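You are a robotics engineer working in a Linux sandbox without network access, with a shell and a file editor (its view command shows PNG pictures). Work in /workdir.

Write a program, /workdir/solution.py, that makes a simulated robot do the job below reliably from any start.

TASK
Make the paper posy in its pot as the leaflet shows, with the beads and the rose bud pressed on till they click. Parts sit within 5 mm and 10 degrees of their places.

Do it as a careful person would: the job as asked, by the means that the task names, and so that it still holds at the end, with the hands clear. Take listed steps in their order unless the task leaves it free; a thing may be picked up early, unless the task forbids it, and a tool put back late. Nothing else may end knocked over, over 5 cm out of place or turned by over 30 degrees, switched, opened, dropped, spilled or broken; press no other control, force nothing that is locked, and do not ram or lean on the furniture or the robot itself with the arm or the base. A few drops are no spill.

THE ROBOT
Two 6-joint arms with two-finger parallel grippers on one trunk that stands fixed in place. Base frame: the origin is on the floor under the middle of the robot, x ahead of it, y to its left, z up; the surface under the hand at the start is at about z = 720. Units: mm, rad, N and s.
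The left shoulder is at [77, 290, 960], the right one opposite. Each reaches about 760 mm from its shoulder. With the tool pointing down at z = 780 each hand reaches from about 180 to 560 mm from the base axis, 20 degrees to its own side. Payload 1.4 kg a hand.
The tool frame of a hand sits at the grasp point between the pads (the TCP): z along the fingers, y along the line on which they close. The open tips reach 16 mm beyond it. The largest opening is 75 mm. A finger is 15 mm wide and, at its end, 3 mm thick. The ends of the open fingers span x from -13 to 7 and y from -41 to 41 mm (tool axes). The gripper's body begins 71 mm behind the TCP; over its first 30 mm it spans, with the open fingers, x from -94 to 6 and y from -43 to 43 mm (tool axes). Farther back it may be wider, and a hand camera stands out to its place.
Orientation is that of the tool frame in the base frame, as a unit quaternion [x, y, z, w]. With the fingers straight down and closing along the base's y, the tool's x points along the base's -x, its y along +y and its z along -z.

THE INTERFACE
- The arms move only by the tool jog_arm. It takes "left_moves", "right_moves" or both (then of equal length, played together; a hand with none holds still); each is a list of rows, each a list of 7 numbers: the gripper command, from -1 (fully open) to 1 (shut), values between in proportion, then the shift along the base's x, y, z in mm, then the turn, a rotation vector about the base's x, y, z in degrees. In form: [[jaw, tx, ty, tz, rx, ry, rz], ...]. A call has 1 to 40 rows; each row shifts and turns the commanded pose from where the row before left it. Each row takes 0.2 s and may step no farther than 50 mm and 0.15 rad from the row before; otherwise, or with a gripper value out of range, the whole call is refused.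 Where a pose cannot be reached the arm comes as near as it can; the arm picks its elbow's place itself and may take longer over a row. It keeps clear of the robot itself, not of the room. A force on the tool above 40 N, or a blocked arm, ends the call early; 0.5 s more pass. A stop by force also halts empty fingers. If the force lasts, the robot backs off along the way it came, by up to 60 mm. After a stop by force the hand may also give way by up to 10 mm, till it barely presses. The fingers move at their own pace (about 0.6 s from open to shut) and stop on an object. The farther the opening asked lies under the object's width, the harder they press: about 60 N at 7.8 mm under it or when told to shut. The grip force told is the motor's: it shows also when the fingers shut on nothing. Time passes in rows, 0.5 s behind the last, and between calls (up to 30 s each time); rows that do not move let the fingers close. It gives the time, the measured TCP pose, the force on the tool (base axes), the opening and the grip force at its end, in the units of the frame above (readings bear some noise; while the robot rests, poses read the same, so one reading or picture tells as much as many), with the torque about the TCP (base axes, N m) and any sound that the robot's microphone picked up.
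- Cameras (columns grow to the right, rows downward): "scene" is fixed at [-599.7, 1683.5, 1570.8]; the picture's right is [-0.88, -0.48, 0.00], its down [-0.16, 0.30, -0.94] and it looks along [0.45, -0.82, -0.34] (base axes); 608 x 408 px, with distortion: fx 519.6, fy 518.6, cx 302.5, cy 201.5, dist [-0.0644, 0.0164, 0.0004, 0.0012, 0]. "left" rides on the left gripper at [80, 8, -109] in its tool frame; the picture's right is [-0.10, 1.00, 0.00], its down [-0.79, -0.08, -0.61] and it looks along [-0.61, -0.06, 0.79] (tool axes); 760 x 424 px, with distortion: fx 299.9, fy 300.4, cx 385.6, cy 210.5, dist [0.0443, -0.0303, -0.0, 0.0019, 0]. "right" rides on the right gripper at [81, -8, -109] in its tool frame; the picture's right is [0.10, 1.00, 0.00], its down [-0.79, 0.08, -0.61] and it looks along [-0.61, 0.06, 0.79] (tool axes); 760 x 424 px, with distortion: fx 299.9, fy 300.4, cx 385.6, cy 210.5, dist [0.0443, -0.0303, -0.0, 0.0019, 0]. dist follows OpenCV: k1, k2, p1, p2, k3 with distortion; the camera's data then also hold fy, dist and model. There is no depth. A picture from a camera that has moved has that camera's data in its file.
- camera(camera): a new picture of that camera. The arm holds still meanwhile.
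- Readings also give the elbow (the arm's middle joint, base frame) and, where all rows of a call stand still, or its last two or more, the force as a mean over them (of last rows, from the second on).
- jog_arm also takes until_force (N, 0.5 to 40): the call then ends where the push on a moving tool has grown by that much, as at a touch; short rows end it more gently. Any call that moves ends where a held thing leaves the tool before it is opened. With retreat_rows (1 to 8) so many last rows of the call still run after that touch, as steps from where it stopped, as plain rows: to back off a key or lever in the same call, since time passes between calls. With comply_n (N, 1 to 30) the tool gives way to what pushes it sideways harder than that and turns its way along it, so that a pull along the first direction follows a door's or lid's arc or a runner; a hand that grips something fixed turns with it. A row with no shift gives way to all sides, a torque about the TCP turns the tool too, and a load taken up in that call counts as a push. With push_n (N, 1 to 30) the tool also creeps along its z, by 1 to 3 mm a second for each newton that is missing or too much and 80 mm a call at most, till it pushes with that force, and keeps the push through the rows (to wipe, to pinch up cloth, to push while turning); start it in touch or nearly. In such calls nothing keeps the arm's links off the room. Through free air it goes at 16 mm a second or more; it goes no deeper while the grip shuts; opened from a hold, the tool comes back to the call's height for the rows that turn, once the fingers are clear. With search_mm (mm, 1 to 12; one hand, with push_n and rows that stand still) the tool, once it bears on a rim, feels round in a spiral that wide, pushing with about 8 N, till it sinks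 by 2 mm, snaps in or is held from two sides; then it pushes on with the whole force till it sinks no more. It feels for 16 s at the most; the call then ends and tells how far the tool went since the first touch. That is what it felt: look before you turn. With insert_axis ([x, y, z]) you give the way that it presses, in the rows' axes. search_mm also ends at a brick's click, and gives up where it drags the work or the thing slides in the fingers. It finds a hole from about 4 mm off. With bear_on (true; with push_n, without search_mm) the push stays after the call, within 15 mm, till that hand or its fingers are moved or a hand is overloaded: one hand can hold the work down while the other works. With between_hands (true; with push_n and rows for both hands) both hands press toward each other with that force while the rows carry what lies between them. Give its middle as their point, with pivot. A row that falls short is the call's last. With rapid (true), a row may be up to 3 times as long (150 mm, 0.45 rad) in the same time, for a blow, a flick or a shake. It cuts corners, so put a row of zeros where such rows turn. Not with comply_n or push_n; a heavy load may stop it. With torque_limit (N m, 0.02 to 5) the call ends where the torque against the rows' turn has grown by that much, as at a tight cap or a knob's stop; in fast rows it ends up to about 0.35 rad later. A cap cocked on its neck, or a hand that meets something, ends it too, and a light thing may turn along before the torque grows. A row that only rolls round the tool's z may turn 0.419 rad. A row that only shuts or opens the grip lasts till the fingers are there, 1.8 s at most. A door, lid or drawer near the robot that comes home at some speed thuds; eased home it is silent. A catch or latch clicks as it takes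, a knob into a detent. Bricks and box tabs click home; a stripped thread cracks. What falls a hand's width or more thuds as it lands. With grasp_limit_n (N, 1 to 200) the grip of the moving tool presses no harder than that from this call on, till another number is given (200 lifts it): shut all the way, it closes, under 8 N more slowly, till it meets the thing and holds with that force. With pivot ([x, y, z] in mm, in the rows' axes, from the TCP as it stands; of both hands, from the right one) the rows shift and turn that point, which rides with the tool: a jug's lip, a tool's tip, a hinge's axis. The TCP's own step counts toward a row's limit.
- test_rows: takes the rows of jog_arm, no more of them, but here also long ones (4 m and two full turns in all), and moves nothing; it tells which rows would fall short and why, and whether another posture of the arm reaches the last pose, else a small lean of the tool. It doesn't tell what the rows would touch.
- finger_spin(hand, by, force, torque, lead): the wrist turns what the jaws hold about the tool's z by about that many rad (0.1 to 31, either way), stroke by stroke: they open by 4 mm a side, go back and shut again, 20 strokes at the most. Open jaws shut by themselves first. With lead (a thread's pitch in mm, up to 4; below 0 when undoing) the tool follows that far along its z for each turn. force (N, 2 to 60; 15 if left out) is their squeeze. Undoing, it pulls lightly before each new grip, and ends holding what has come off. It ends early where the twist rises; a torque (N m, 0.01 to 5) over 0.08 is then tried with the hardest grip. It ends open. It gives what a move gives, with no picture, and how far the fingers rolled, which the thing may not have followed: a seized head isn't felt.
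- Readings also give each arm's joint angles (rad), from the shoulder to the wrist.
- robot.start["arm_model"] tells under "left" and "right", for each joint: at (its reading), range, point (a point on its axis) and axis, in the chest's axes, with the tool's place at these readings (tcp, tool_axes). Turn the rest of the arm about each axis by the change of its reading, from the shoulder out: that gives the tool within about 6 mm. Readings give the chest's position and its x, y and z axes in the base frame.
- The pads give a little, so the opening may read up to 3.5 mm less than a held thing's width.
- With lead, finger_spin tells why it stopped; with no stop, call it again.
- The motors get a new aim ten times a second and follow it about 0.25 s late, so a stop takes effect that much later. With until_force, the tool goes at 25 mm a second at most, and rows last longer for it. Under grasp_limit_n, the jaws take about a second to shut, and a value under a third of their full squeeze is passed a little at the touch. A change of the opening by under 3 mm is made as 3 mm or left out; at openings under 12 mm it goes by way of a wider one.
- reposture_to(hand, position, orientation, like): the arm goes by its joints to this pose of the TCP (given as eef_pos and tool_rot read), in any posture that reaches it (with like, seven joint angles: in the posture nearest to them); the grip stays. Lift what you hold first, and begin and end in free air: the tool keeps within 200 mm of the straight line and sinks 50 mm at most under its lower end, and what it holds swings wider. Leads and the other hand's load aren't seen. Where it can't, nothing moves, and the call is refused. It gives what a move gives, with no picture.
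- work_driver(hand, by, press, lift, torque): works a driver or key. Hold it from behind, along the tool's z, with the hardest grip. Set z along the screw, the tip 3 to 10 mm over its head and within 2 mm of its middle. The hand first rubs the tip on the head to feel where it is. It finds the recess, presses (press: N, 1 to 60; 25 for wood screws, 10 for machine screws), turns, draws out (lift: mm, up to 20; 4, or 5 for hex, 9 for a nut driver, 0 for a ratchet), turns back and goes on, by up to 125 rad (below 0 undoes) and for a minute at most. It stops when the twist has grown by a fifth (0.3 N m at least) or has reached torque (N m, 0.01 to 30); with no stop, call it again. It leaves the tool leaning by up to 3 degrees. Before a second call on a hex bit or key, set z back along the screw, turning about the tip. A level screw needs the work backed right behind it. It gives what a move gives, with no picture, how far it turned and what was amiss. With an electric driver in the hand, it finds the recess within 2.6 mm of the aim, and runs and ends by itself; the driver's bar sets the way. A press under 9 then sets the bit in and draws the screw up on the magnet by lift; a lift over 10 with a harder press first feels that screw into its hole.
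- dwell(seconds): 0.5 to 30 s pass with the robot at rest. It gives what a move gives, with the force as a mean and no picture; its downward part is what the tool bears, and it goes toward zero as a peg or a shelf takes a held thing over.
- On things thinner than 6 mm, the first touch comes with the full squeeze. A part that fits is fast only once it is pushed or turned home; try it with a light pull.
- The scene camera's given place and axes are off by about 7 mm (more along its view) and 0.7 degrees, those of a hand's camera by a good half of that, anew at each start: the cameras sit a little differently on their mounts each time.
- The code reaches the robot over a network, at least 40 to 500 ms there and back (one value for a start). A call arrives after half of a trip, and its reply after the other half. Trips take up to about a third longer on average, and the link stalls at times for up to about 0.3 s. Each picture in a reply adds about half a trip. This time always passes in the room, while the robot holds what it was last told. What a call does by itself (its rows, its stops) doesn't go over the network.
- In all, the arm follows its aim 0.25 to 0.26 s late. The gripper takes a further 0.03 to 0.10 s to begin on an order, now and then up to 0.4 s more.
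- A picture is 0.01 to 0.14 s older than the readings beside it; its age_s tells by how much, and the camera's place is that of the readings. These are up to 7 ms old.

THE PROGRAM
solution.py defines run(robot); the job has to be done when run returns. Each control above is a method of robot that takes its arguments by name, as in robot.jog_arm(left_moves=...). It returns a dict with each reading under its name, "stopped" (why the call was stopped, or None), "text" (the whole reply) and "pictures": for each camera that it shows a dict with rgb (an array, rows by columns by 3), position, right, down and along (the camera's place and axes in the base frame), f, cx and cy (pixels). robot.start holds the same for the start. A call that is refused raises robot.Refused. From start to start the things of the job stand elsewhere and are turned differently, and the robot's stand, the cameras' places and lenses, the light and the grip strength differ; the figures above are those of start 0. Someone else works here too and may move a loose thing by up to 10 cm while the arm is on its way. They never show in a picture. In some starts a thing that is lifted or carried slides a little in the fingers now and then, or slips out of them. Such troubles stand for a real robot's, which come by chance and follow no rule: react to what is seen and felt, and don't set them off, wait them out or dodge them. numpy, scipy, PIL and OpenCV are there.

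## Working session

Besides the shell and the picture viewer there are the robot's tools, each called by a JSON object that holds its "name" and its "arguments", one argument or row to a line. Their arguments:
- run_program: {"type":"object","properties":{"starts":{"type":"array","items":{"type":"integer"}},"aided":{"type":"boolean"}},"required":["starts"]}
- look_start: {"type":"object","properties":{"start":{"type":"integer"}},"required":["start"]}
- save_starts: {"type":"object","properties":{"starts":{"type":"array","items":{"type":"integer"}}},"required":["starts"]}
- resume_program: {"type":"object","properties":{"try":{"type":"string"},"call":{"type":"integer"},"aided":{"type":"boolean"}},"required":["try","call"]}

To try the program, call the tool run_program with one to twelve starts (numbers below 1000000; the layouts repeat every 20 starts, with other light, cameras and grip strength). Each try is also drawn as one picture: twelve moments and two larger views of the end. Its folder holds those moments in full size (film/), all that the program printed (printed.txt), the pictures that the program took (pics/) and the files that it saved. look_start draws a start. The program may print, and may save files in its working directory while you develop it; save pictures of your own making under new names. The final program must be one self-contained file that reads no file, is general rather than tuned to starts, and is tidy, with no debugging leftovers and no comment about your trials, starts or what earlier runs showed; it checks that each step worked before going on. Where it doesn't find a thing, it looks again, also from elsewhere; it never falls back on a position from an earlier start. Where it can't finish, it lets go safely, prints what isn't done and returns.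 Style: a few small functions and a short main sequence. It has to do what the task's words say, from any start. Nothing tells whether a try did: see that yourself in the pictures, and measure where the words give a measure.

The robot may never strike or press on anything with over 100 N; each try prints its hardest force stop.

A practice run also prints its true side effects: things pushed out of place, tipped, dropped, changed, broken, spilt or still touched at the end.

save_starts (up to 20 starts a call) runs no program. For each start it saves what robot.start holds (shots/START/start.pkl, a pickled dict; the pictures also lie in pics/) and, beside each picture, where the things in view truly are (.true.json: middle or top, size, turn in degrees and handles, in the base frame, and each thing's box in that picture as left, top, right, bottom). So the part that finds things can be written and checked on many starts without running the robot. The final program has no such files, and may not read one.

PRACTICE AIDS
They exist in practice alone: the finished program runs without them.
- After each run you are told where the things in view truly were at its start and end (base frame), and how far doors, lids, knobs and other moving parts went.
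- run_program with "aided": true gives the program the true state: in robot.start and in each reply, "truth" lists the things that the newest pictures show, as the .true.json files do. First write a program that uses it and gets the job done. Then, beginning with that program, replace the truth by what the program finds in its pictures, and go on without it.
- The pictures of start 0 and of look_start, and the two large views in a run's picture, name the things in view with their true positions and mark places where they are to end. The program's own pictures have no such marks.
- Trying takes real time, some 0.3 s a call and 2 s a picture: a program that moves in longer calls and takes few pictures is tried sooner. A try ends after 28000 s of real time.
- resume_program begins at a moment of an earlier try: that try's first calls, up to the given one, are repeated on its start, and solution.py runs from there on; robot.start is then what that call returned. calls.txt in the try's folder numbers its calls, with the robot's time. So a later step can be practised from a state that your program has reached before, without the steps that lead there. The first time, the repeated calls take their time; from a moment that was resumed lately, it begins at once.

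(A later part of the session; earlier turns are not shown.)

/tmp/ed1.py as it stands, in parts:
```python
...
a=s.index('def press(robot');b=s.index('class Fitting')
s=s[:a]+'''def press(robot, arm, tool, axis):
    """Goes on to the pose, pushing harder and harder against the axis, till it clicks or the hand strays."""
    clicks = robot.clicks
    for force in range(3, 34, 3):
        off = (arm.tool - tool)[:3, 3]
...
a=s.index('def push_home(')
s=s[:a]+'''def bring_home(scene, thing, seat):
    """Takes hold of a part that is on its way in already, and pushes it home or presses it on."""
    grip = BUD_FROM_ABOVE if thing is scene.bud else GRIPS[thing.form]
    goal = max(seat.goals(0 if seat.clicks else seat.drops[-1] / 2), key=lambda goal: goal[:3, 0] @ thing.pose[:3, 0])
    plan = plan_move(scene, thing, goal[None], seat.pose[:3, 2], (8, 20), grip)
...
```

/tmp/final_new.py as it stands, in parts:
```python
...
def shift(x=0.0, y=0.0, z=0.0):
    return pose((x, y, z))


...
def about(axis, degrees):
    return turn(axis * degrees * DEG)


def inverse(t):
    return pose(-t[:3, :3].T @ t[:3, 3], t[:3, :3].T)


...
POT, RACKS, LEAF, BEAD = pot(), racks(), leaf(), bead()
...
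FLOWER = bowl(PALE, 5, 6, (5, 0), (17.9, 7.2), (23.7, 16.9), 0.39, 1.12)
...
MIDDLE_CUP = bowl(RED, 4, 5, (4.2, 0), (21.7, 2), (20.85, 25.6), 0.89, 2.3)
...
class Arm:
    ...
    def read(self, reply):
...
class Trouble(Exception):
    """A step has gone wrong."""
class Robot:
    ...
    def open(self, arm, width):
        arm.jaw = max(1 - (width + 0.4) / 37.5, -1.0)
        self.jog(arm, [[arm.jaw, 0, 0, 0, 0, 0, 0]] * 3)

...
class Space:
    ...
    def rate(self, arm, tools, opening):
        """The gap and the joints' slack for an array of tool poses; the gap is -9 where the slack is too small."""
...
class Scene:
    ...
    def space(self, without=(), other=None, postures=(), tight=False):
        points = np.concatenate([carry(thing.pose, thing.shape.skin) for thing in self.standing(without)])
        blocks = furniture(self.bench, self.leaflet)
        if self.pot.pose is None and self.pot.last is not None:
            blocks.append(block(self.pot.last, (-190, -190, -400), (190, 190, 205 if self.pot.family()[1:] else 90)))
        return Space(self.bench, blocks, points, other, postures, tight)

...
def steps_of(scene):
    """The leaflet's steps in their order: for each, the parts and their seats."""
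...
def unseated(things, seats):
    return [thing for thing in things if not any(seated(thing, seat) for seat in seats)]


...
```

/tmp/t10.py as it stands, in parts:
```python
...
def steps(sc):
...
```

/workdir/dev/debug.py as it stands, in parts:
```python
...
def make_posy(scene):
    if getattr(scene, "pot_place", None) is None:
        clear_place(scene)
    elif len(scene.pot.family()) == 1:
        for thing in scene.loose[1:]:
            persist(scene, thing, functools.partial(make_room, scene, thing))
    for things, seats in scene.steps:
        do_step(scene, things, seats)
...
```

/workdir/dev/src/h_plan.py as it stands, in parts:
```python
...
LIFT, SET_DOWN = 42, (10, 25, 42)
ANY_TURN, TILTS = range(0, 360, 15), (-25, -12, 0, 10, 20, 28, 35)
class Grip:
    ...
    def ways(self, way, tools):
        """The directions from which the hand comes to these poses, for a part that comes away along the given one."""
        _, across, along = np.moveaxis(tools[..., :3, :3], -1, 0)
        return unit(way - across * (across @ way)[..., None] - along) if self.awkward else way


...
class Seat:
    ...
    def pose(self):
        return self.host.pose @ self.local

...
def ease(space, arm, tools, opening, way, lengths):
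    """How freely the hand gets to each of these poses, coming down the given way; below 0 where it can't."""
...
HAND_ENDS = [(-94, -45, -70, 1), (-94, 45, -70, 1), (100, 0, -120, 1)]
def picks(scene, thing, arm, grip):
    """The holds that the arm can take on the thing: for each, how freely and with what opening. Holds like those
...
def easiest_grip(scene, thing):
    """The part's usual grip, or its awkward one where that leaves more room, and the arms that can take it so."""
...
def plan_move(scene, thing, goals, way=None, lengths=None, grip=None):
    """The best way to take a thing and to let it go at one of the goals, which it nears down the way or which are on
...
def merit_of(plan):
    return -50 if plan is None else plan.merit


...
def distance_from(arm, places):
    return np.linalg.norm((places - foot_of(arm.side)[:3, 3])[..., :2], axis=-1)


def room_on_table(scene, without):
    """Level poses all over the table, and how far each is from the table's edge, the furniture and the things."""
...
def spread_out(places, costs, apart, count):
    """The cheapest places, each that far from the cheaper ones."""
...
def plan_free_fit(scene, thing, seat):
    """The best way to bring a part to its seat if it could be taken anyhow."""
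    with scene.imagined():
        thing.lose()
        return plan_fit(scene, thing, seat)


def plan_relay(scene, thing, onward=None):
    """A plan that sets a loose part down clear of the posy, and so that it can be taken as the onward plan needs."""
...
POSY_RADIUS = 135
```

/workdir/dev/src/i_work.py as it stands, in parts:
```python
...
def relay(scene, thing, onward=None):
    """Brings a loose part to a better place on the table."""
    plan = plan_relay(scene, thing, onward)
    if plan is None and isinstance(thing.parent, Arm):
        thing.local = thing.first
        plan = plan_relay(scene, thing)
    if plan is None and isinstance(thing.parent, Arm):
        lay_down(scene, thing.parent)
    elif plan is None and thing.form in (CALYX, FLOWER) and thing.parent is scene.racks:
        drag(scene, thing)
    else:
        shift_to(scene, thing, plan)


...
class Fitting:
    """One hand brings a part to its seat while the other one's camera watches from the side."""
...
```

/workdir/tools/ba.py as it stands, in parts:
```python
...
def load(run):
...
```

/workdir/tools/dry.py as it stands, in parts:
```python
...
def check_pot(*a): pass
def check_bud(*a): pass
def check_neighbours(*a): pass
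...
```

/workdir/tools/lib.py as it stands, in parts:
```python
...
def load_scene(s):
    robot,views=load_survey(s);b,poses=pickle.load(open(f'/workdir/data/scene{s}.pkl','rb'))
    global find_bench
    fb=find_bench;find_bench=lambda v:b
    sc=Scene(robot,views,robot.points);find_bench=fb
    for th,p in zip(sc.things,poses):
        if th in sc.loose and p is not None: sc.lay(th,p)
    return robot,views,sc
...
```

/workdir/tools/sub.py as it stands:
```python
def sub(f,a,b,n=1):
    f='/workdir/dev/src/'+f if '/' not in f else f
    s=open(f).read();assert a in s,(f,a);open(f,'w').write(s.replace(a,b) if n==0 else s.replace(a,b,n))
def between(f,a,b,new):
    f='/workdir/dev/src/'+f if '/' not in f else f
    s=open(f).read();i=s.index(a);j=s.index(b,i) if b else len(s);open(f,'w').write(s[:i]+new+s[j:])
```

```bash
cd /workdir; cat /tmp/dryA.txt /tmp/dryB.txt | cut -c1-240; echo OLD; cat /tmp/dryA_old.txt /tmp/dryB_old.txt | cut -c1-200
```

```text
2 DONE cpu 66 rows s 996 moves 7 low ['move bead left 9.9 [343.   54.3]'] []
5 DONE cpu 76 rows s 963 moves 5 low ['move bead right 10.3 [ 428.8 -269.8]', 'move calyx left 7.9 [349.   30.3]'] []
At 0 s: there is no way to move the bead.
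At 0 s: there is no way to move the bead.
At 0 s: there is no way to move the bead.
At 0 s: there is no way to move the bead.
9 FAIL the bead can't be brought to its place cpu 35 rows s 546 moves 7 low [] ['TROUBLE there is no way to move the bead']
3 DONE cpu 60 rows s 931 moves 5 low [] []
0 DONE cpu 64 rows s 928 moves 5 low [] []
1 DONE cpu 66 rows s 903 moves 4 low [] []
6 DONE cpu 69 rows s 1000 moves 7 low [] []
7 DONE cpu 68 rows s 909 moves 5 low [] []
8 DONE cpu 64 rows s 841 moves 3 low [] []
10 DONE cpu 71 rows s 917 moves 6 low [] []
4 DONE cpu 79 rows s 970 moves 7 low [] []
13 DONE cpu 64 rows s 936 moves 5 low ['fit bead right 10.8 tilt 25.0 drop 1.0'] []
16 DONE cpu 58 rows s 987 moves 8 low [] []
021_start11: DONE cpu 58 rows s 897 moves 3 low [] []
022_start12: FAIL the leaf can't be brought to its place cpu 9 rows s 81 moves 4 low [] []
020_start14: FAIL the leaf can't be brought to its place cpu 265 rows s 196 moves 8 low [] []
020_start15: FAIL the leaf can't be brought to its place cpu 104 rows s 146 moves 6 low ['move star flower left 10.3 [ 419.4 -27'] []
020_start17: FAIL the leaf can't be brought to its place cpu 104 rows s 130 moves 6 low ['move star flower left 10.8 [ 427.4 -28', 'move pot right 8.0 [364.1 -62.6]'] []
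020_start18: FAIL there is no place for the pot cpu 25 rows s 0 moves 0 low [] []
020_start19: FAIL there is no place for the pot cpu 25 rows s 0 moves 0 low [] []
OLD
2 DONE cpu 71 rows s 998 moves 7 low ['move bead left 9.9 [343.   54.3]'] []
5 DONE cpu 77 rows s 936 moves 4 low ['move bead right 10.3 [ 428.8 -269.8]'] []
9 DONE cpu 67 rows s 916 moves 4 low ['move bead left 6.5 [339.   30.9]'] []
3 DONE cpu 66 rows s 937 moves 5 low [] []
4 DONE cpu 87 rows s 1002 moves 7 low [] []
13 DONE cpu 70 rows s 912 moves 5 low [] []
16 DONE cpu 65 rows s 1003 moves 8 low [] []
021_start11: DONE cpu 61 rows s 848 moves 2 low [] []
```

```bash
cd /workdir && export OMP_NUM_THREADS=1 OPENBLAS_NUM_THREADS=1 && sed 's/^def check_bud(\*a): pass/def check_bud(*a): pass\nHAND_ENDS=[(0,0,1e5,1)] if os.environ.get("OFF") else HAND_ENDS/' tools/dry.py > tools/dry2.py && (OFF=1 timeout 500 python tools/dry2.py -v 9 022_start12: 020_start18: 020_start15: > /tmp/off.txt 2>&1 & timeout 500 python tools/dry2.py -v 9 022_start12: > /tmp/on.txt 2>&1; wait); echo OFF; grep -v "fit " /tmp/off.txt | cut -c1-200; echo ON; grep -v "fit " /tmp/on.txt | cut -c1-200; grep -n "def load_ckpt" -A14 tools/lib.py | cut -c1-200; grep -n "def load_scene" -A14 tools/lib.py | cut -c1-200; ls runs/*/survey.pkl | tr '\n' ' '
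```

```text
OFF
===== move star flower right 18.6 [ 389.  -470.1] 3
===== move pot right 15.6 [ 386.4 -100. ] 4
===== move pot right 17.7 [ 386.4 -100. ] 9
===== move bead left 6.5 [339.   30.9] 37
===== bring home bud right 17.0 tilt 10.0 21.6 55
9 DONE cpu 57 rows s 902 moves 4 low ['move bead left 6.5 [339.   30.9]'] []
===== move pot right 17.7 [387.2 -97.8] 65
===== move star flower right 9.7 [277.8  82.6] 87
===== move calyx right 13.5 [357.8  82.3] 109
===== move bud left 13.7 [374.5  99.1] 121
===== bring home bud right 17.0 tilt 10.0 21.6 135
===== move large cup right 14.5 [ 430.8 -327.3] 141
===== move bead right 12.4 [ 398.7 -446.8] 201
===== move pot left 13.5 [385.6 -46.5] 206
===== move pot right 17.7 [385.6 -46.5] 208
===== move pot right 17.7 [385.6 -46.5] 209
===== move pot right 17.7 [385.6 -46.5] 211
020_start18: FAIL the leaf can't be brought to its place cpu 73 rows s 143 moves 6 low [] []
===== move star flower right 12.7 [ 338.9 -402.4] 220
===== move bead left 14.8 [280.7   7.9] 272
===== move pot left 13.9 [380.2 -92.6] 278
===== move pot right 17.7 [380.2 -92.6] 280
===== move pot right 17.7 [380.2 -92.6] 281
===== move pot right 17.7 [380.2 -92.6] 282
020_start15: FAIL the leaf can't be brought to its place cpu 71 rows s 129 moves 6 low [] []
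ON
===== move star flower right 18.6 [ 389.  -470.1] 3
===== move pot right 15.6 [ 386.4 -100. ] 4
===== move pot right 17.7 [ 386.4 -100. ] 9
TROUBLE there is no way to move the bead 31
At 0 s: there is no way to move the bead.
TROUBLE there is no way to move the bead 32
At 0 s: there is no way to move the bead.
TROUBLE there is no way to move the bead 33
At 0 s: there is no way to move the bead.
TROUBLE there is no way to move the bead 33
At 0 s: there is no way to move the bead.
9 FAIL the bead can't be brought to its place cpu 33 rows s 552 moves 7 low [] ['TROUBLE there is no way to move the bead']
===== move pot right 17.7 [387.2 -97.8] 41
===== move star flower right 9.7 [277.8  82.6] 62
===== move bead right 14.7 [ 396.4 -327.8] 110
===== move calyx right 13.5 [357.8  82.3] 124
===== move bud left 12.3 [374.5  99.1] 138
===== bring home bud right 17.0 tilt 10.0 21.6 144
022_start12: DONE cpu 113 rows s 942 moves 5 low ['move star flower right 9.7 [277.8  82.'] []
72:def load_ckpt(run,call):
73-    class Loader(pickle.Unpickler):
74-        def persistent_load(self,key): return None if key=='link' else globals()[key]
75-    sc,_=Loader(open(glob.glob(f'/workdir/runs/{run}/ckpt/*_{call}.pkl')[0],'rb')).load();return sc
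76-def last_call(run): return sorted(int(f.split('_')[-1][:-4]) for f in glob.glob(f'/workdir/runs/{run}/ckpt/*'))[-1]
77-def scene_at(run,n):
78-    """the scene as in shot n"""
79-    sc=load_ckpt(run,last_call(run));d,V=load_shot(run,n)
80-    for a in sc.robot.arms:
81-        a.play=0;a.motors=a.motors_for(a.reach(d['tools'][a.name]));a.held=None
82-    for k,t in enumerate(sc.things):
83-        p=d['parent'][k];t.parent=None if p is None else getattr(sc.robot,p) if isinstance(p,str) else sc.things[p]
84-        t.local,t.hinge,t.give,t.shape=d['local'][k],d['hinge'][k],d['give'][k],t.form;t.forms=[t.form];t.first=t.local
85-        if d['corners'][k] is not None: t.shape=copy.copy(t.form);t.shape.corners=d['corners'][k];t.forms.append(t.shape)
86-        if isinstance(p,str): t.parent.held=t;t.parent.grip=GRIPS[t.form];t.parent.opening=GRIPS[t.form].width
40:def load_scene(s):
41-    robot,views=load_survey(s);b,poses=pickle.load(open(f'/workdir/data/scene{s}.pkl','rb'))
42-    global find_bench
43-    fb=find_bench;find_bench=lambda v:b
44-    sc=Scene(robot,views,robot.points);find_bench=fb
45-    for th,p in zip(sc.things,poses):
46-        if th in sc.loose and p is not None: sc.lay(th,p)
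47-    return robot,views,sc
48-def mosaic(views,frame,xs,ys):
49-    pts=carry(frame,grid_of(xs,ys,[0.])[:,:,0]);L=[]
50-    for v in views:
51-        px=v.project(pts);a=sample([*v.rgb,v.free],px);ok=(a[...,3]>.9)&v.holds(px)&(v.depth(pts)>60)
52-        L.append(np.where(ok[...,None],a[...,:3],np.nan))
53-    import warnings;warnings.simplefilter('ignore')
54-    return np.uint8(np.clip(np.nan_to_num(np.nanmedian(L,0)),0,255))
runs/011_start0/survey.pkl runs/011_start2/survey.pkl runs/011_start5/survey.pkl runs/011_start9/survey.pkl runs/012_start1/survey.pkl runs/012_start10/survey.pkl runs/012_start13/survey.pkl runs/012_start3/survey.pkl runs/012_start4/survey.pkl runs/012_start6/survey.pkl runs/012_start7/survey.pkl runs/012_start8/survey.pkl runs/021_start11/survey.pkl runs/021_start12/survey.pkl runs/021_start16/survey.pkl runs/021_start18/survey.pkl runs/022_start12/survey.pkl runs/022_start16/survey.pkl runs/022_start18/survey.pkl runs/027_start20/survey.pkl runs/027_start22/survey.pkl runs/027_start24/survey.pkl runs/027_start25/survey.pkl runs/027_start27/survey.pkl runs/027_start29/survey.pkl runs/027_start33/survey.pkl runs/027_start39/survey.pkl runs/028_start21/survey.pkl runs/028_start23/survey.pkl runs/028_start26/survey.pkl runs/028_start28/survey.pkl runs/028_start30/survey.pkl runs/028_start31/survey.pkl runs/028_start45/survey.pkl runs/028_start47/survey.pkl runs/029_start32/survey.pkl runs/029_start34/survey.pkl runs/029_start35/survey.pkl runs/029_start36/survey.pkl runs/029_start37/survey.pkl runs/029_start38/survey.pkl runs/029_start65/survey.pkl runs/029_start67/survey.pkl runs/030_start32/survey.pkl runs/030_start40/survey.pkl runs/030_start41/survey.pkl runs/030_start42/survey.pkl runs/030_start43/survey.pkl runs/030_start56/survey.pkl runs/030_start65/survey.pkl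 runs/030_start85/survey.pkl 
```

```bash
cd /workdir && export OMP_NUM_THREADS=1 OPENBLAS_NUM_THREADS=1 && cat > /tmp/dbg9.py <<'E'
exec(open('/workdir/tools/lib.py').read())
class Loader(pickle.Unpickler):
    def persistent_load(self,key): return None if key=='link' else globals()[key]
o=Loader(open('/tmp/fail9.pkl','rb')).load(); sc=o[0] if isinstance(o,tuple) else o
for b in sc.beads:
    print(b.name, b.parent.name, (inverse(sc.bench)@b.pose)[:3,3], b.pose[:3,3])
b=[b for b in sc.beads if b.parent is sc.racks][0]
for off in (0,1):
    if off: HAND_ENDS=[(0,0,1e5,1)]
    grip,takers=easiest_grip(sc,b); print(grip.awkward,[a.name for a in takers])
    for arm in takers:
        H,M,O=picks(sc,b,arm,grip)
        places,room=room_on_table(sc,[b]); sp=sc.space([b],tight=True)
        place=sc.bench@shift(*(inverse(sc.bench)@[339,31,720,1])[:2])
        goals=place@np.array([about(Z,a) for a in ANY_TURN]); tools=goals@H[:,None]
        puts=ease(sp,arm,tools,grip.width+10,grip.ways(sc.bench[:3,2],tools),grip.lengths)
        g,s=sp.rate(arm,tools,grip.width+10)
        for h,m,o,p,gg in zip(H,M,O,puts,g): print('  ',h[:3,2],h[2,1].round(2),round(m,1),o,p.max().round(1),gg.max().round(2))
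E
python /tmp/dbg9.py
```

```text
bead stem [-188.51   52.35  136.41] [ 344.12 -126.6   851.22]
bead stem [-99.3   56.15 136.41] [ 433.37 -124.59  850.06]
bead racks [161.46 303.38  -0.34] [697.22 117.2  709.55]
True ['left']
   [ 0.22  0.68 -0.69] 0.0 8.2 33.2 11.6 4.01
   [ 0.15  0.71 -0.69] 0.1 6.3 33.2 11.6 3.51
   [ 0.24  0.73 -0.64] 0.0 3.6 33.2 11.6 4.03
   [ 0.22  0.64 -0.74] -0.1 3.2 33.2 11.5 3.44
   [ 0.28  0.61 -0.74] -0.1 1.2 33.2 11.5 3.44
True ['left']
   [ 0.22  0.68 -0.69] 0.0 8.2 33.2 11.6 4.01
   [ 0.15  0.71 -0.69] 0.1 6.3 33.2 11.6 3.51
   [ 0.24  0.73 -0.64] 0.0 3.6 33.2 11.6 4.03
   [ 0.22  0.64 -0.74] -0.1 3.2 33.2 11.5 3.44
   [ 0.28  0.61 -0.74] -0.1 1.2 33.2 11.5 3.44
```

```bash
cd /workdir && export OMP_NUM_THREADS=1 OPENBLAS_NUM_THREADS=1 && cat > /tmp/dbg9.py <<'E'
exec(open('/workdir/tools/lib.py').read())
class Loader(pickle.Unpickler):
    def persistent_load(self,key): return None if key=='link' else globals()[key]
o=Loader(open('/tmp/fail9.pkl','rb')).load(); sc=o[0] if isinstance(o,tuple) else o
for t in sc.loose: print(t.name, t.parent.name, t.pose[:3,3])
b=[b for b in sc.beads if b.parent is sc.racks][0]
seat=[s for s in sc.steps[3][1] if not any(x.parent is s.host for x in sc.beads)][0]
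onward=plan_free_fit(sc,b,seat); print('onward',onward.arm.name,onward.merit,onward.hold[:3,2])
print('plain',merit_of(plan_relay(sc,b)),'onward',merit_of(plan_relay(sc,b,onward)))
grip,takers=easiest_grip(sc,b); thing=b; scene=sc
places, room = room_on_table(scene, [thing])
spots, space = places[:, :3, 3], scene.space([thing])
reach = np.min([distance_from(arm, spots) for arm in takers], axis=0)
later = distance_from(onward.arm, spots)
costs = abs(reach - 370) + 0.5 * abs(later - 370) - 4 * np.minimum(room - thing.radius, 45)
costs[(room < thing.radius + 12) | (np.linalg.norm((spots - scene.pot_place[:3, 3])[:, :2], axis=1) < POSY_RADIUS)] = np.inf
turns=np.array([about(Z, angle) @ thing.rest for angle in ANY_TURN])
for place in spread_out(places, costs, 40, 25):
    goals=place@turns
    e=ease(space, onward.arm, goals @ onward.hold, onward.opening, scene.bench[:3, 2], SET_DOWN)
    print(place[:2,3], 'onward ok', (e>7).sum(), 'any', round(merit_of(plan_move(sc,b,goals,grip=grip)),1), 'both', round(merit_of(plan_move(sc,b,goals[e>7],grip=grip)),1) if (e>7).any() else None)
E
python /tmp/dbg9.py
```

```text
pot racks [ 386.4  -100.02  714.21]
large cup racks [352.22 106.43 715.89]
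middle cup racks [583.39 -25.57 710.67]
small cup racks [ 374.47 -365.93  714.9 ]
bud racks [ 493.61 -260.5   720.65]
calyx racks [442.79  64.4  714.06]
star flower stem [ 431.59 -123.65  845.49]
star flower stem [ 345.74 -125.59  846.6 ]
star flower stem [386.98 -50.27 845.96]
bead stem [ 344.12 -126.6   851.22]
bead stem [ 433.37 -124.59  850.06]
bead racks [697.22 117.2  709.55]
onward left 17.675434520957836 [ 0.  0. -1.]
plain 13.734372115851698 onward -50
[339.01  30.95] onward ok 3 any 13.7 both -50
[379.2   40.15] onward ok 6 any 13.7 both -50
[410.98 129.53] onward ok 0 any 13.7 both None
[450.97 128.73] onward ok 0 any 13.7 both None
[400.19  89.74] onward ok 5 any 13.2 both -50
[490.96 127.94] onward ok 0 any 13.7 both None
[468.57   8.36] onward ok 0 any 12.7 both None
[490.16  87.94] onward ok 0 any 13.7 both None
[489.36  47.95] onward ok 0 any 13.7 both None
[531.15 137.14] onward ok 0 any 5.8 both None
[ 333.83 -229.  ] onward ok 0 any 13.7 both None
[580.93 126.14] onward ok 0 any 13.7 both None
[ 515.57 -142.61] onward ok 0 any -50 both None
[ 343.03 -269.19] onward ok 0 any 13.7 both None
[580.14  86.15] onward ok 0 any 6.2 both None
[ 383.22 -259.99] onward ok 0 any 11.1 both None
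[ 494.78 -182.2 ] onward ok 0 any -50 both None
[579.34  46.16] onward ok 0 any 6.2 both None
[ 464.19 -211.6 ] onward ok 0 any -50 both None
[ 433.6  -240.99] onward ok 0 any -50 both None
[ 555.76 -133.41] onward ok 0 any -50 both None
[ 332.23 -308.98] onward ok 0 any 13.7 both None
[ 534.77 -183.  ] onward ok 0 any 7.1 both None
[ 372.42 -299.78] onward ok 0 any 13.4 both None
[ 422.81 -280.78] onward ok 0 any -50 both None
```

```bash
cd /workdir && export OMP_NUM_THREADS=1 OPENBLAS_NUM_THREADS=1 && python - <<'E'
import sys; sys.path.insert(0,'tools')
from sub import sub
sub('dev/src/i_work.py','''        thing.local = thing.first
        plan = plan_relay(scene, thing)
''','''        thing.local = thing.first
    if plan is None and (onward or isinstance(thing.parent, Arm)):
        plan = plan_relay(scene, thing)
''')
E
cat > /tmp/t_seat.py <<'E'
src=open('/workdir/tools/dry.py').read()
exec(src.split("for s in [a for a in sys.argv")[0])
_lower=Fitting.lower; done=[]
def lower(self):
    _lower(self)
    if self.thing.form in (FLOWER,LEAF,MIDDLE_CUP) and self.thing.form not in done:
        done.append(self.thing.form); self.arm.opening=0; raise Trouble('left the tool')
Fitting.lower=lower
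def seek(*a): raise RuntimeError('searched the table')
def look_again(sc,t): print('look_again',t.name,t.parent.name); t.doubts=0
robot,views,sc=load_scene(7); sc.steps=steps_of(sc); make_posy(sc); print('DONE',[t.name for th,se in sc.steps for t in unseated(th,se)])
E
(timeout 550 python tools/dry.py 9 5 2 > /tmp/on.txt 2>&1 & timeout 550 python /tmp/t_seat.py > /tmp/seat.txt 2>&1; wait); cat /tmp/on.txt /tmp/seat.txt | cut -c1-220
```

```text
9 DONE cpu 50 rows s 885 moves 4 low [] []
5 DONE cpu 63 rows s 981 moves 5 low ['move bead right 10.3 [ 428.8 -269.8]', 'move calyx left 7.9 [349.   30.3]'] []
2 DONE cpu 56 rows s 984 moves 7 low ['move bead left 9.9 [343.   54.3]'] []
At 0 s: left the tool.
look_again leaf pot
At 0 s: left the tool.
look_again star flower stem
At 0 s: left the tool.
look_again middle cup stem
DONE []
```

```bash
cd /workdir && export OMP_NUM_THREADS=1 OPENBLAS_NUM_THREADS=1 && python tools/final.py && diff dev/saved/final_035.py solution.py; cp solution.py dev/saved/final_036.py; cp -r dev/src dev/saved/src_036
```

```text
undefined: []
unused defs: []
unused attrs: []
unused globals: []
2404 lines; longest 128 ; over 130: []
1425a1426,1428
>     def nearest_goal(self, drop, place):
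>         return max(self.goals(drop), key=lambda goal: goal[:3, 0] @ place[:3, 0])
> 
1451a1455,1457
> HAND_ENDS = [(-94, -45, -70, 1), (-94, 45, -70, 1), (100, 0, -120, 1)]
> 
> 
1454c1460
<     that have failed are rated lower."""
---
>     that have failed are rated lower, and so are those that swing the hand's body or camera toward the posy."""
1466a1473,1475
>     if thing in scene.loose[1:] and thing.parent is scene.racks and thing.pose is not None and scene.pot.pose is not None:
>         ends = (thing.pose @ grip.tools @ np.transpose(HAND_ENDS))[:, :2] - scene.pot.centre[:2, None]
>         rated -= 1 - ramp(np.linalg.norm(ends, axis=1).min(1), 115, 170)
1944a1954
>     if plan is None and (onward or isinstance(thing.parent, Arm)):
2137c2147
<     goal = max(seat.goals(0 if seat.clicks else seat.drops[-1] / 2), key=lambda goal: goal[:3, 0] @ thing.pose[:3, 0])
---
>     goal = seat.nearest_goal(0 if seat.clicks else seat.drops[-1] / 2, thing.pose)
2232a2243,2250
> def suspect_seat(scene, thing):
>     """A part that has left the fingers right over its seat is looked for there first."""
>     for seat in (seat for things, seats in scene.steps if thing in things for seat in seats if seat.host.pose is not None):
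>         x, y, height = (inverse(seat.pose) @ thing.last)[:3, 3]
>         if np.hypot(x, y) < 5 and -5 < height < seat.entry + 5:
>             thing.attach(seat.host, seat.nearest_goal(0, thing.last), RELEASED_GIVE).doubts = 1
> 
> 
2234a2253,2254
>         if thing.pose is None and isinstance(thing.parent, Arm):
>             suspect_seat(scene, thing)
```

{"name": "run_program", "arguments": {
  "starts": [69,70,127,64,66,82,100,74]
}}

```text
start 69: the program ran to its end; ended at 1545 s after 840 calls; force stops 0; side effects: none; picture: runs/036_start69/film.png
truly, at the start (base frame, mm): posy pot middle [641.0, -493.0, 763.0], turned -148.0 degrees; paper leaf middle [539.0, -307.0, 782.0], turned 0.0 degrees; paper leaf middle [539.0, -373.0, 782.0], turned 0.0 degrees; paper leaf middle [539.0, -439.0, 782.0], turned 0.0 degrees; short stem middle [540.0, 102.0, 770.0], turned -90.0 degrees; star flower middle [372.0, -65.0, 728.0], turned -141.0 degrees; short stem middle [540.0, 52.0, 770.0], turned -90.0 degrees; star flower middle [550.0, -209.0, 728.0], turned 171.0 degrees; short stem middle [540.0, 2.0, 770.0], turned -90.0 degrees; star flower middle [467.0, -370.0, 728.0], turned 127.0 degrees; long stem middle [540.0, -48.0, 791.0], turned -90.0 degrees; rose calyx middle [447.0, 75.0, 725.0], turned 122.0 degrees; large petal cup middle [357.0, 113.0, 733.0], turned -15.0 degrees; middle petal cup middle [591.0, -15.0, 733.0], turned 171.0 degrees; small petal cup middle [388.0, -358.0, 732.0], turned -118.0 degrees; yellow bead middle [440.0, -215.0, 727.0], turned -20.0 degrees
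truly, at the end (base frame, mm): posy pot middle [397.0, -94.0, 763.0], turned 122.0 degrees; paper leaf middle [455.0, -57.0, 821.0], turned -148.0 degrees; paper leaf middle [336.0, -62.0, 821.0], turned 152.0 degrees; paper leaf middle [400.0, -163.0, 821.0], turned 92.0 degrees; short stem middle [364.0, -115.0, 823.0], turned -175.0 degrees; star flower middle [394.0, -38.0, 858.0], turned -163.0 degrees; short stem middle [395.0, -55.0, 823.0], turned 163.0 degrees; star flower middle [447.0, -120.0, 858.0], turned 155.0 degrees; short stem middle [432.0, -112.0, 823.0], turned -105.0 degrees; star flower middle [350.0, -125.0, 858.0], turned 28.0 degrees; long stem middle [396.0, -94.0, 848.0], turned -114.0 degrees; rose calyx middle [394.0, -91.0, 890.0], turned 106.0 degrees; large petal cup middle [395.0, -93.0, 902.0], turned -29.0 degrees; middle petal cup middle [395.0, -93.0, 906.0], turned 91.0 degrees; small petal cup middle [395.0, -93.0, 910.0], turned -100.0 degrees; yellow bead middle [349.0, -126.0, 862.0], turned 40.0 degrees
The posy is finished.

start 70: the program ran to its end; ended at 1785 s after 918 calls; force stops 1, the hardest at 40 N; side effects: none; picture: runs/036_start70/film.png
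truly, at the start (base frame, mm): posy pot middle [635.0, -415.0, 763.0], turned -105.0 degrees; paper leaf middle [489.0, -257.0, 782.0], turned 0.0 degrees; paper leaf middle [489.0, -323.0, 782.0], turned 0.0 degrees; paper leaf middle [489.0, -389.0, 782.0], turned 0.0 degrees; short stem middle [490.0, 152.0, 770.0], turned -90.0 degrees; star flower middle [468.0, -154.0, 728.0], turned -164.0 degrees; short stem middle [490.0, 102.0, 770.0], turned -90.0 degrees; star flower middle [344.0, -159.0, 728.0], turned -44.0 degrees; short stem middle [490.0, 52.0, 770.0], turned -90.0 degrees; star flower middle [307.0, -263.0, 728.0], turned 63.0 degrees; long stem middle [490.0, 2.0, 791.0], turned -90.0 degrees; rose calyx middle [312.0, -82.0, 725.0], turned -83.0 degrees; large petal cup middle [304.0, 25.0, 733.0], turned -94.0 degrees; middle petal cup middle [320.0, 100.0, 733.0], turned -171.0 degrees; small petal cup middle [544.0, -236.0, 732.0], turned -141.0 degrees; yellow bead middle [397.0, 63.0, 727.0], turned -88.0 degrees
truly, at the end (base frame, mm): posy pot middle [396.0, -78.0, 763.0], turned 6.0 degrees; paper leaf middle [405.0, -146.0, 821.0], turned 96.0 degrees; paper leaf middle [451.0, -37.0, 821.0], turned 36.0 degrees; paper leaf middle [332.0, -50.0, 821.0], turned -24.0 degrees; short stem middle [391.0, -39.0, 823.0], turned 10.0 degrees; star flower middle [447.0, -100.0, 858.0], turned 164.0 degrees; short stem middle [364.0, -100.0, 823.0], turned 178.0 degrees; star flower middle [389.0, -22.0, 858.0], turned -25.0 degrees; short stem middle [431.0, -93.0, 823.0], turned -114.0 degrees; star flower middle [350.0, -110.0, 858.0], turned -158.0 degrees; long stem middle [395.0, -78.0, 848.0], turned 172.0 degrees; rose calyx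 middle [392.0, -79.0, 890.0], turned -177.0 degrees; large petal cup middle [394.0, -79.0, 902.0], turned 144.0 degrees; middle petal cup middle [394.0, -79.0, 906.0], turned 83.0 degrees; small petal cup middle [393.0, -79.0, 910.0], turned -106.0 degrees; yellow bead middle [389.0, -21.0, 862.0], turned -168.0 degrees
At 284 s: the pot isn't where it should be.
At 311 s: the pot isn't where it should be.
At 338 s: the pot isn't where it should be.
At 371 s: something is in the way of the right hand.
At 382 s: the pot isn't where it should be.
The posy is finished.

start 127: the program ran to its end; ended at 1829 s after 886 calls; force stops 0; side effects: none; picture: runs/036_start127/film.png
truly, at the start (base frame, mm): posy pot middle [496.0, -80.0, 763.0], turned -88.0 degrees; paper leaf middle [489.0, -207.0, 782.0], turned 0.0 degrees; paper leaf middle [489.0, -273.0, 782.0], turned 0.0 degrees; paper leaf middle [489.0, -339.0, 782.0], turned 0.0 degrees; short stem middle [490.0, 202.0, 770.0], turned -90.0 degrees; star flower middle [327.0, -204.0, 728.0], turned -4.0 degrees; short stem middle [490.0, 152.0, 770.0], turned -90.0 degrees; star flower middle [353.0, -100.0, 728.0], turned 143.0 degrees; short stem middle [490.0, 102.0, 770.0], turned -90.0 degrees; star flower middle [356.0, -412.0, 728.0], turned 27.0 degrees; long stem middle [490.0, 52.0, 791.0], turned -90.0 degrees; rose calyx middle [372.0, 206.0, 725.0], turned 175.0 degrees; large petal cup middle [594.0, 151.0, 733.0], turned 161.0 degrees; middle petal cup middle [339.0, 103.0, 733.0], turned 114.0 degrees; small petal cup middle [397.0, 36.0, 732.0], turned -107.0 degrees; yellow bead middle [305.0, 23.0, 727.0], turned -86.0 degrees
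truly, at the end (base frame, mm): posy pot middle [365.0, -101.0, 763.0], turned 121.0 degrees; paper leaf middle [366.0, -170.0, 821.0], turned -89.0 degrees; paper leaf middle [305.0, -68.0, 821.0], turned -29.0 degrees; paper leaf middle [424.0, -66.0, 821.0], turned 31.0 degrees; short stem middle [365.0, -62.0, 823.0], turned 0.0 degrees; star flower middle [364.0, -45.0, 858.0], turned 145.0 degrees; short stem middle [332.0, -121.0, 823.0], turned 161.0 degrees; star flower middle [317.0, -130.0, 858.0], turned 91.0 degrees; short stem middle [399.0, -120.0, 823.0], turned -121.0 degrees; star flower middle [414.0, -129.0, 858.0], turned 24.0 degrees; long stem middle [364.0, -101.0, 848.0], turned -165.0 degrees; rose calyx middle [364.0, -98.0, 890.0], turned 49.0 degrees; large petal cup middle [363.0, -100.0, 902.0], turned 119.0 degrees; middle petal cup middle [363.0, -100.0, 906.0], turned 126.0 degrees; small petal cup middle [364.0, -100.0, 910.0], turned -43.0 degrees; yellow bead middle [364.0, -44.0, 862.0], turned -75.0 degrees
At 280 s: the pot isn't where it should be.
The posy is finished.

start 64: the program ran to its end; ended at 2022 s after 958 calls; force stops 0; side effects: none; picture: runs/036_start64/film.png
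truly, at the start (base frame, mm): posy pot middle [552.0, -202.0, 763.0], turned 107.0 degrees; paper leaf middle [539.0, -307.0, 782.0], turned 0.0 degrees; paper leaf middle [539.0, -373.0, 782.0], turned 0.0 degrees; paper leaf middle [539.0, -439.0, 782.0], turned 0.0 degrees; short stem middle [540.0, 102.0, 770.0], turned -90.0 degrees; star flower middle [659.0, -436.0, 728.0], turned 127.0 degrees; short stem middle [540.0, 52.0, 770.0], turned -90.0 degrees; star flower middle [436.0, -284.0, 728.0], turned 44.0 degrees; short stem middle [540.0, 2.0, 770.0], turned -90.0 degrees; star flower middle [425.0, -477.0, 728.0], turned -145.0 degrees; long stem middle [540.0, -48.0, 791.0], turned -90.0 degrees; rose calyx middle [694.0, 116.0, 725.0], turned 109.0 degrees; large petal cup middle [370.0, -96.0, 733.0], turned 37.0 degrees; middle petal cup middle [446.0, 52.0, 733.0], turned -99.0 degrees; small petal cup middle [393.0, -396.0, 732.0], turned 35.0 degrees; yellow bead middle [400.0, -31.0, 727.0], turned -83.0 degrees
truly, at the end (base frame, mm): posy pot middle [399.0, -102.0, 763.0], turned 1.0 degrees; paper leaf middle [340.0, -67.0, 821.0], turned 151.0 degrees; paper leaf middle [459.0, -67.0, 821.0], turned -149.0 degrees; paper leaf middle [400.0, -171.0, 821.0], turned -89.0 degrees; short stem middle [366.0, -122.0, 823.0], turned 155.0 degrees; star flower middle [449.0, -129.0, 858.0], turned 150.0 degrees; short stem middle [399.0, -63.0, 823.0], turned 142.0 degrees; star flower middle [351.0, -131.0, 858.0], turned -17.0 degrees; short stem middle [433.0, -121.0, 823.0], turned -109.0 degrees; star flower middle [399.0, -46.0, 858.0], turned 24.0 degrees; long stem middle [399.0, -102.0, 848.0], turned -106.0 degrees; rose calyx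 middle [398.0, -103.0, 890.0], turned -148.0 degrees; large petal cup middle [400.0, -102.0, 902.0], turned 104.0 degrees; middle petal cup middle [400.0, -102.0, 906.0], turned -108.0 degrees; small petal cup middle [400.0, -102.0, 909.0], turned -6.0 degrees; yellow bead middle [351.0, -132.0, 862.0], turned -116.0 degrees
The posy is finished.

start 66: the program ran to its end; ended at 1895 s after 1000 calls; force stops 0; side effects: none; picture: runs/036_start66/film.png
truly, at the start (base frame, mm): posy pot middle [521.0, -175.0, 763.0], turned -84.0 degrees; paper leaf middle [489.0, -307.0, 782.0], turned 0.0 degrees; paper leaf middle [489.0, -373.0, 782.0], turned 0.0 degrees; paper leaf middle [489.0, -439.0, 782.0], turned 0.0 degrees; short stem middle [490.0, 102.0, 770.0], turned -90.0 degrees; star flower middle [386.0, -6.0, 728.0], turned 40.0 degrees; short stem middle [490.0, 52.0, 770.0], turned -90.0 degrees; star flower middle [401.0, -199.0, 728.0], turned 118.0 degrees; short stem middle [490.0, 2.0, 770.0], turned -90.0 degrees; star flower middle [430.0, -445.0, 728.0], turned 119.0 degrees; long stem middle [490.0, -48.0, 791.0], turned -90.0 degrees; rose calyx middle [380.0, 120.0, 725.0], turned -53.0 degrees; large petal cup middle [272.0, -21.0, 733.0], turned 175.0 degrees; middle petal cup middle [399.0, -101.0, 733.0], turned 74.0 degrees; small petal cup middle [335.0, -169.0, 732.0], turned -112.0 degrees; yellow bead middle [552.0, -49.0, 727.0], turned 13.0 degrees
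truly, at the end (base frame, mm): posy pot middle [376.0, -70.0, 763.0], turned 125.0 degrees; paper leaf middle [382.0, -138.0, 821.0], turned 95.0 degrees; paper leaf middle [432.0, -29.0, 821.0], turned 35.0 degrees; paper leaf middle [314.0, -41.0, 821.0], turned 155.0 degrees; short stem middle [373.0, -31.0, 823.0], turned 1.0 degrees; star flower middle [371.0, -14.0, 858.0], turned -143.0 degrees; short stem middle [344.0, -92.0, 823.0], turned 152.0 degrees; star flower middle [330.0, -102.0, 858.0], turned -21.0 degrees; short stem middle [411.0, -86.0, 823.0], turned -63.0 degrees; star flower middle [427.0, -94.0, 858.0], turned 164.0 degrees; long stem middle [376.0, -70.0, 848.0], turned -109.0 degrees; rose calyx middle [378.0, -69.0, 890.0], turned 27.0 degrees; large petal cup middle [377.0, -70.0, 902.0], turned -142.0 degrees; middle petal cup middle [377.0, -71.0, 906.0], turned -12.0 degrees; small petal cup middle [377.0, -70.0, 910.0], turned 140.0 degrees; yellow bead middle [428.0, -94.0, 862.0], turned 9.0 degrees
At 207 s: the star flower isn't where it should be.
At 1675 s: the bud isn't where it should be.
At 1731 s: the bud isn't where it should be.
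The posy is finished.

start 82: the program ran to its end; ended at 1747 s after 920 calls; force stops 0; side effects: none; picture: runs/036_start82/film.png
truly, at the start (base frame, mm): posy pot middle [536.0, -174.0, 763.0], turned -11.0 degrees; paper leaf middle [539.0, -307.0, 782.0], turned 0.0 degrees; paper leaf middle [539.0, -373.0, 782.0], turned 0.0 degrees; paper leaf middle [539.0, -439.0, 782.0], turned 0.0 degrees; short stem middle [540.0, 102.0, 770.0], turned -90.0 degrees; star flower middle [462.0, -312.0, 728.0], turned -75.0 degrees; short stem middle [540.0, 52.0, 770.0], turned -90.0 degrees; star flower middle [447.0, -460.0, 728.0], turned 17.0 degrees; short stem middle [540.0, 2.0, 770.0], turned -90.0 degrees; star flower middle [437.0, -229.0, 728.0], turned 84.0 degrees; long stem middle [540.0, -48.0, 791.0], turned -90.0 degrees; rose calyx middle [436.0, 63.0, 725.0], turned -42.0 degrees; large petal cup middle [385.0, -28.0, 733.0], turned -21.0 degrees; middle petal cup middle [725.0, 94.0, 733.0], turned -23.0 degrees; small petal cup middle [691.0, -455.0, 732.0], turned 96.0 degrees; yellow bead middle [366.0, -279.0, 727.0], turned -147.0 degrees
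truly, at the end (base frame, mm): posy pot middle [399.0, -92.0, 763.0], turned -117.0 degrees; paper leaf middle [457.0, -55.0, 821.0], turned -147.0 degrees; paper leaf middle [337.0, -61.0, 821.0], turned 153.0 degrees; paper leaf middle [402.0, -161.0, 821.0], turned -87.0 degrees; short stem middle [366.0, -113.0, 823.0], turned 162.0 degrees; star flower middle [397.0, -36.0, 858.0], turned -18.0 degrees; short stem middle [397.0, -53.0, 823.0], turned 141.0 degrees; star flower middle [449.0, -117.0, 858.0], turned 92.0 degrees; short stem middle [434.0, -109.0, 823.0], turned -114.0 degrees; star flower middle [352.0, -122.0, 858.0], turned 31.0 degrees; long stem middle [398.0, -91.0, 848.0], turned -118.0 degrees; rose calyx middle [400.0, -92.0, 890.0], turned -51.0 degrees; large petal cup middle [398.0, -90.0, 902.0], turned -59.0 degrees; middle petal cup middle [398.0, -90.0, 906.0], turned -81.0 degrees; small petal cup middle [398.0, -90.0, 910.0], turned 51.0 degrees; yellow bead middle [351.0, -123.0, 862.0], turned 27.0 degrees
At 171 s: the pot isn't where it should be.
The posy is finished.

start 100: the program ran to its end; ended at 2182 s after 915 calls; force stops 0; side effects: none; picture: runs/036_start100/film.png
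truly, at the start (base frame, mm): posy pot middle [518.0, -77.0, 763.0], turned 86.0 degrees; paper leaf middle [489.0, -257.0, 782.0], turned 0.0 degrees; paper leaf middle [489.0, -323.0, 782.0], turned 0.0 degrees; paper leaf middle [489.0, -389.0, 782.0], turned 0.0 degrees; short stem middle [490.0, 152.0, 770.0], turned -90.0 degrees; star flower middle [358.0, -331.0, 728.0], turned 110.0 degrees; short stem middle [490.0, 102.0, 770.0], turned -90.0 degrees; star flower middle [328.0, -483.0, 728.0], turned 117.0 degrees; short stem middle [490.0, 52.0, 770.0], turned -90.0 degrees; star flower middle [477.0, -464.0, 728.0], turned 164.0 degrees; long stem middle [490.0, 2.0, 791.0], turned -90.0 degrees; rose calyx middle [613.0, 180.0, 725.0], turned 120.0 degrees; large petal cup middle [365.0, -86.0, 733.0], turned -58.0 degrees; middle petal cup middle [346.0, 134.0, 733.0], turned -97.0 degrees; small petal cup middle [524.0, -186.0, 732.0], turned 71.0 degrees; yellow bead middle [382.0, -198.0, 727.0], turned 45.0 degrees
truly, at the end (base frame, mm): posy pot middle [376.0, -59.0, 763.0], turned -113.0 degrees; paper leaf middle [386.0, -127.0, 821.0], turned 97.0 degrees; paper leaf middle [431.0, -17.0, 821.0], turned 37.0 degrees; paper leaf middle [312.0, -31.0, 821.0], turned -23.0 degrees; short stem middle [372.0, -20.0, 823.0], turned 107.0 degrees; star flower middle [370.0, -4.0, 859.0], turned 172.0 degrees; short stem middle [345.0, -82.0, 823.0], turned 24.0 degrees; star flower middle [428.0, -80.0, 858.0], turned -141.0 degrees; short stem middle [412.0, -74.0, 823.0], turned -98.0 degrees; star flower middle [331.0, -92.0, 858.0], turned 110.0 degrees; long stem middle [375.0, -60.0, 848.0], turned -100.0 degrees; rose calyx middle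 [377.0, -60.0, 890.0], turned 20.0 degrees; large petal cup middle [375.0, -61.0, 902.0], turned -40.0 degrees; middle petal cup middle [447.0, -238.0, 733.0], turned -169.0 degrees; yellow bead middle [330.0, -93.0, 862.0], turned 111.0 degrees; yellow bead middle [370.0, -2.0, 862.0], turned 59.0 degrees
At 861 s: the fingers missed the stem.
At 1908 s: the small cup isn't where it should be.
At 2060 s: the small cup isn't where it should be.
Stopped: the small cup isn't to be found.
Not in place: small cup, bud.

start 74: the program ran to its end; ended at 1863 s after 995 calls; force stops 0; side effects: none; picture: runs/036_start74/film.png
truly, at the start (base frame, mm): posy pot middle [558.0, -113.0, 763.0], turned -86.0 degrees; paper leaf middle [539.0, -257.0, 782.0], turned 0.0 degrees; paper leaf middle [539.0, -323.0, 782.0], turned 0.0 degrees; paper leaf middle [539.0, -389.0, 782.0], turned 0.0 degrees; short stem middle [540.0, 152.0, 770.0], turned -90.0 degrees; star flower middle [350.0, -288.0, 728.0], turned -62.0 degrees; short stem middle [540.0, 102.0, 770.0], turned -90.0 degrees; star flower middle [472.0, -461.0, 728.0], turned -160.0 degrees; short stem middle [540.0, 52.0, 770.0], turned -90.0 degrees; star flower middle [469.0, -282.0, 728.0], turned 176.0 degrees; long stem middle [540.0, 2.0, 791.0], turned -90.0 degrees; rose calyx middle [660.0, 147.0, 725.0], turned -98.0 degrees; large petal cup middle [378.0, -18.0, 733.0], turned -25.0 degrees; middle petal cup middle [370.0, 180.0, 733.0], turned 54.0 degrees; small petal cup middle [356.0, -163.0, 732.0], turned 88.0 degrees; yellow bead middle [463.0, -50.0, 727.0], turned 86.0 degrees
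truly, at the end (base frame, mm): posy pot middle [396.0, -95.0, 763.0], turned -118.0 degrees; paper leaf middle [455.0, -59.0, 821.0], turned -148.0 degrees; paper leaf middle [335.0, -64.0, 821.0], turned 152.0 degrees; paper leaf middle [398.0, -164.0, 821.0], turned -88.0 degrees; short stem middle [363.0, -115.0, 823.0], turned -176.0 degrees; star flower middle [446.0, -121.0, 858.0], turned -36.0 degrees; short stem middle [396.0, -56.0, 823.0], turned 144.0 degrees; star flower middle [396.0, -39.0, 858.0], turned -58.0 degrees; short stem middle [431.0, -113.0, 823.0], turned -118.0 degrees; star flower middle [349.0, -125.0, 858.0], turned 158.0 degrees; long stem middle [396.0, -95.0, 848.0], turned -117.0 degrees; rose calyx middle [394.0, -94.0, 890.0], turned 158.0 degrees; large petal cup middle [396.0, -95.0, 902.0], turned -30.0 degrees; middle petal cup middle [396.0, -95.0, 906.0], turned -20.0 degrees; small petal cup middle [396.0, -95.0, 909.0], turned -93.0 degrees; yellow bead middle [396.0, -38.0, 862.0], turned -18.0 degrees
At 219 s: the star flower isn't where it should be.
At 1397 s: the left arm was stopped: stopped in row 3 (left hand): the held thing left the tool; the commanded pose is now the measured one.
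The posy is finished.
```

```bash
cd /workdir; cmp solution.py dev/saved/final_036.py && echo same; ls runs | tail -12; cat runs/036_start100/printed.txt | tail -40; export OMP_NUM_THREADS=1 OPENBLAS_NUM_THREADS=1; cat tools/strip_pics.py | head -40
```

```text
same
035_start72
035_start76
035_start80
035_start87
036_start100
036_start127
036_start64
036_start66
036_start69
036_start70
036_start74
036_start82
At 861 s: the fingers missed the stem.
At 1908 s: the small cup isn't where it should be.
At 2060 s: the small cup isn't where it should be.
Stopped: the small cup isn't to be found.
Not in place: small cup, bud.
import glob, json, re, sys, numpy as np
from PIL import Image, ImageDraw
run=sys.argv[1]; t0,t1=float(sys.argv[2]),float(sys.argv[3]); P=np.array([float(v) for v in sys.argv[4].split(',')]); R=float(sys.argv[5]); S=int(sys.argv[6]) if len(sys.argv)>6 else 260
calls=[l.split() for l in open(run+'/calls.txt') if l[0].isdigit()]
cams=[(int(c[0]),float(c[1])) for c in calls if c[3]=='camera']
fs=sorted(glob.glob(run+'/pics/*.png'), key=lambda f:int(re.search(r'pics/(\d+)_',f).group(1)))
fs=[f for f in fs if not f.split('/')[-1].startswith('000_')]
tiles=[]
for f,(n,t) in zip(fs,cams):
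    if not t0<=t<=t1: continue
    c=json.load(open(f[:-4]+'.json'))
    d=P-np.array(c['position']); z=d@np.array(c['along']); fx=c['f']
    u=c['cx']+fx*(d@np.array(c['right']))/z; v=c['cy']+fx*(d@np.array(c['down']))/z
    r=fx*R/abs(z)
    im=Image.open(f).convert('RGB')
    if z>0 and 0<u<760 and -20<v<440: im=im.crop((int(u-r),int(v-r),int(u+r),int(v+r)))
    im=im.resize((S,S),Image.LANCZOS).point(lambda x:int(255*(x/255)**0.7))
    ImageDraw.Draw(im).text((4,4),f'{t:.0f} c{n} {f.split("/")[-1][:-4]}',fill=(255,255,0))
    tiles.append(im)
N=1560//S
W=Image.new('RGB',(N*S,S*((len(tiles)+N-1)//N)))
for i,t in enumerate(tiles): W.paste(t,((i%N)*S,(i//N)*S))
W.save('view/strip.png'); print(len(tiles))
```

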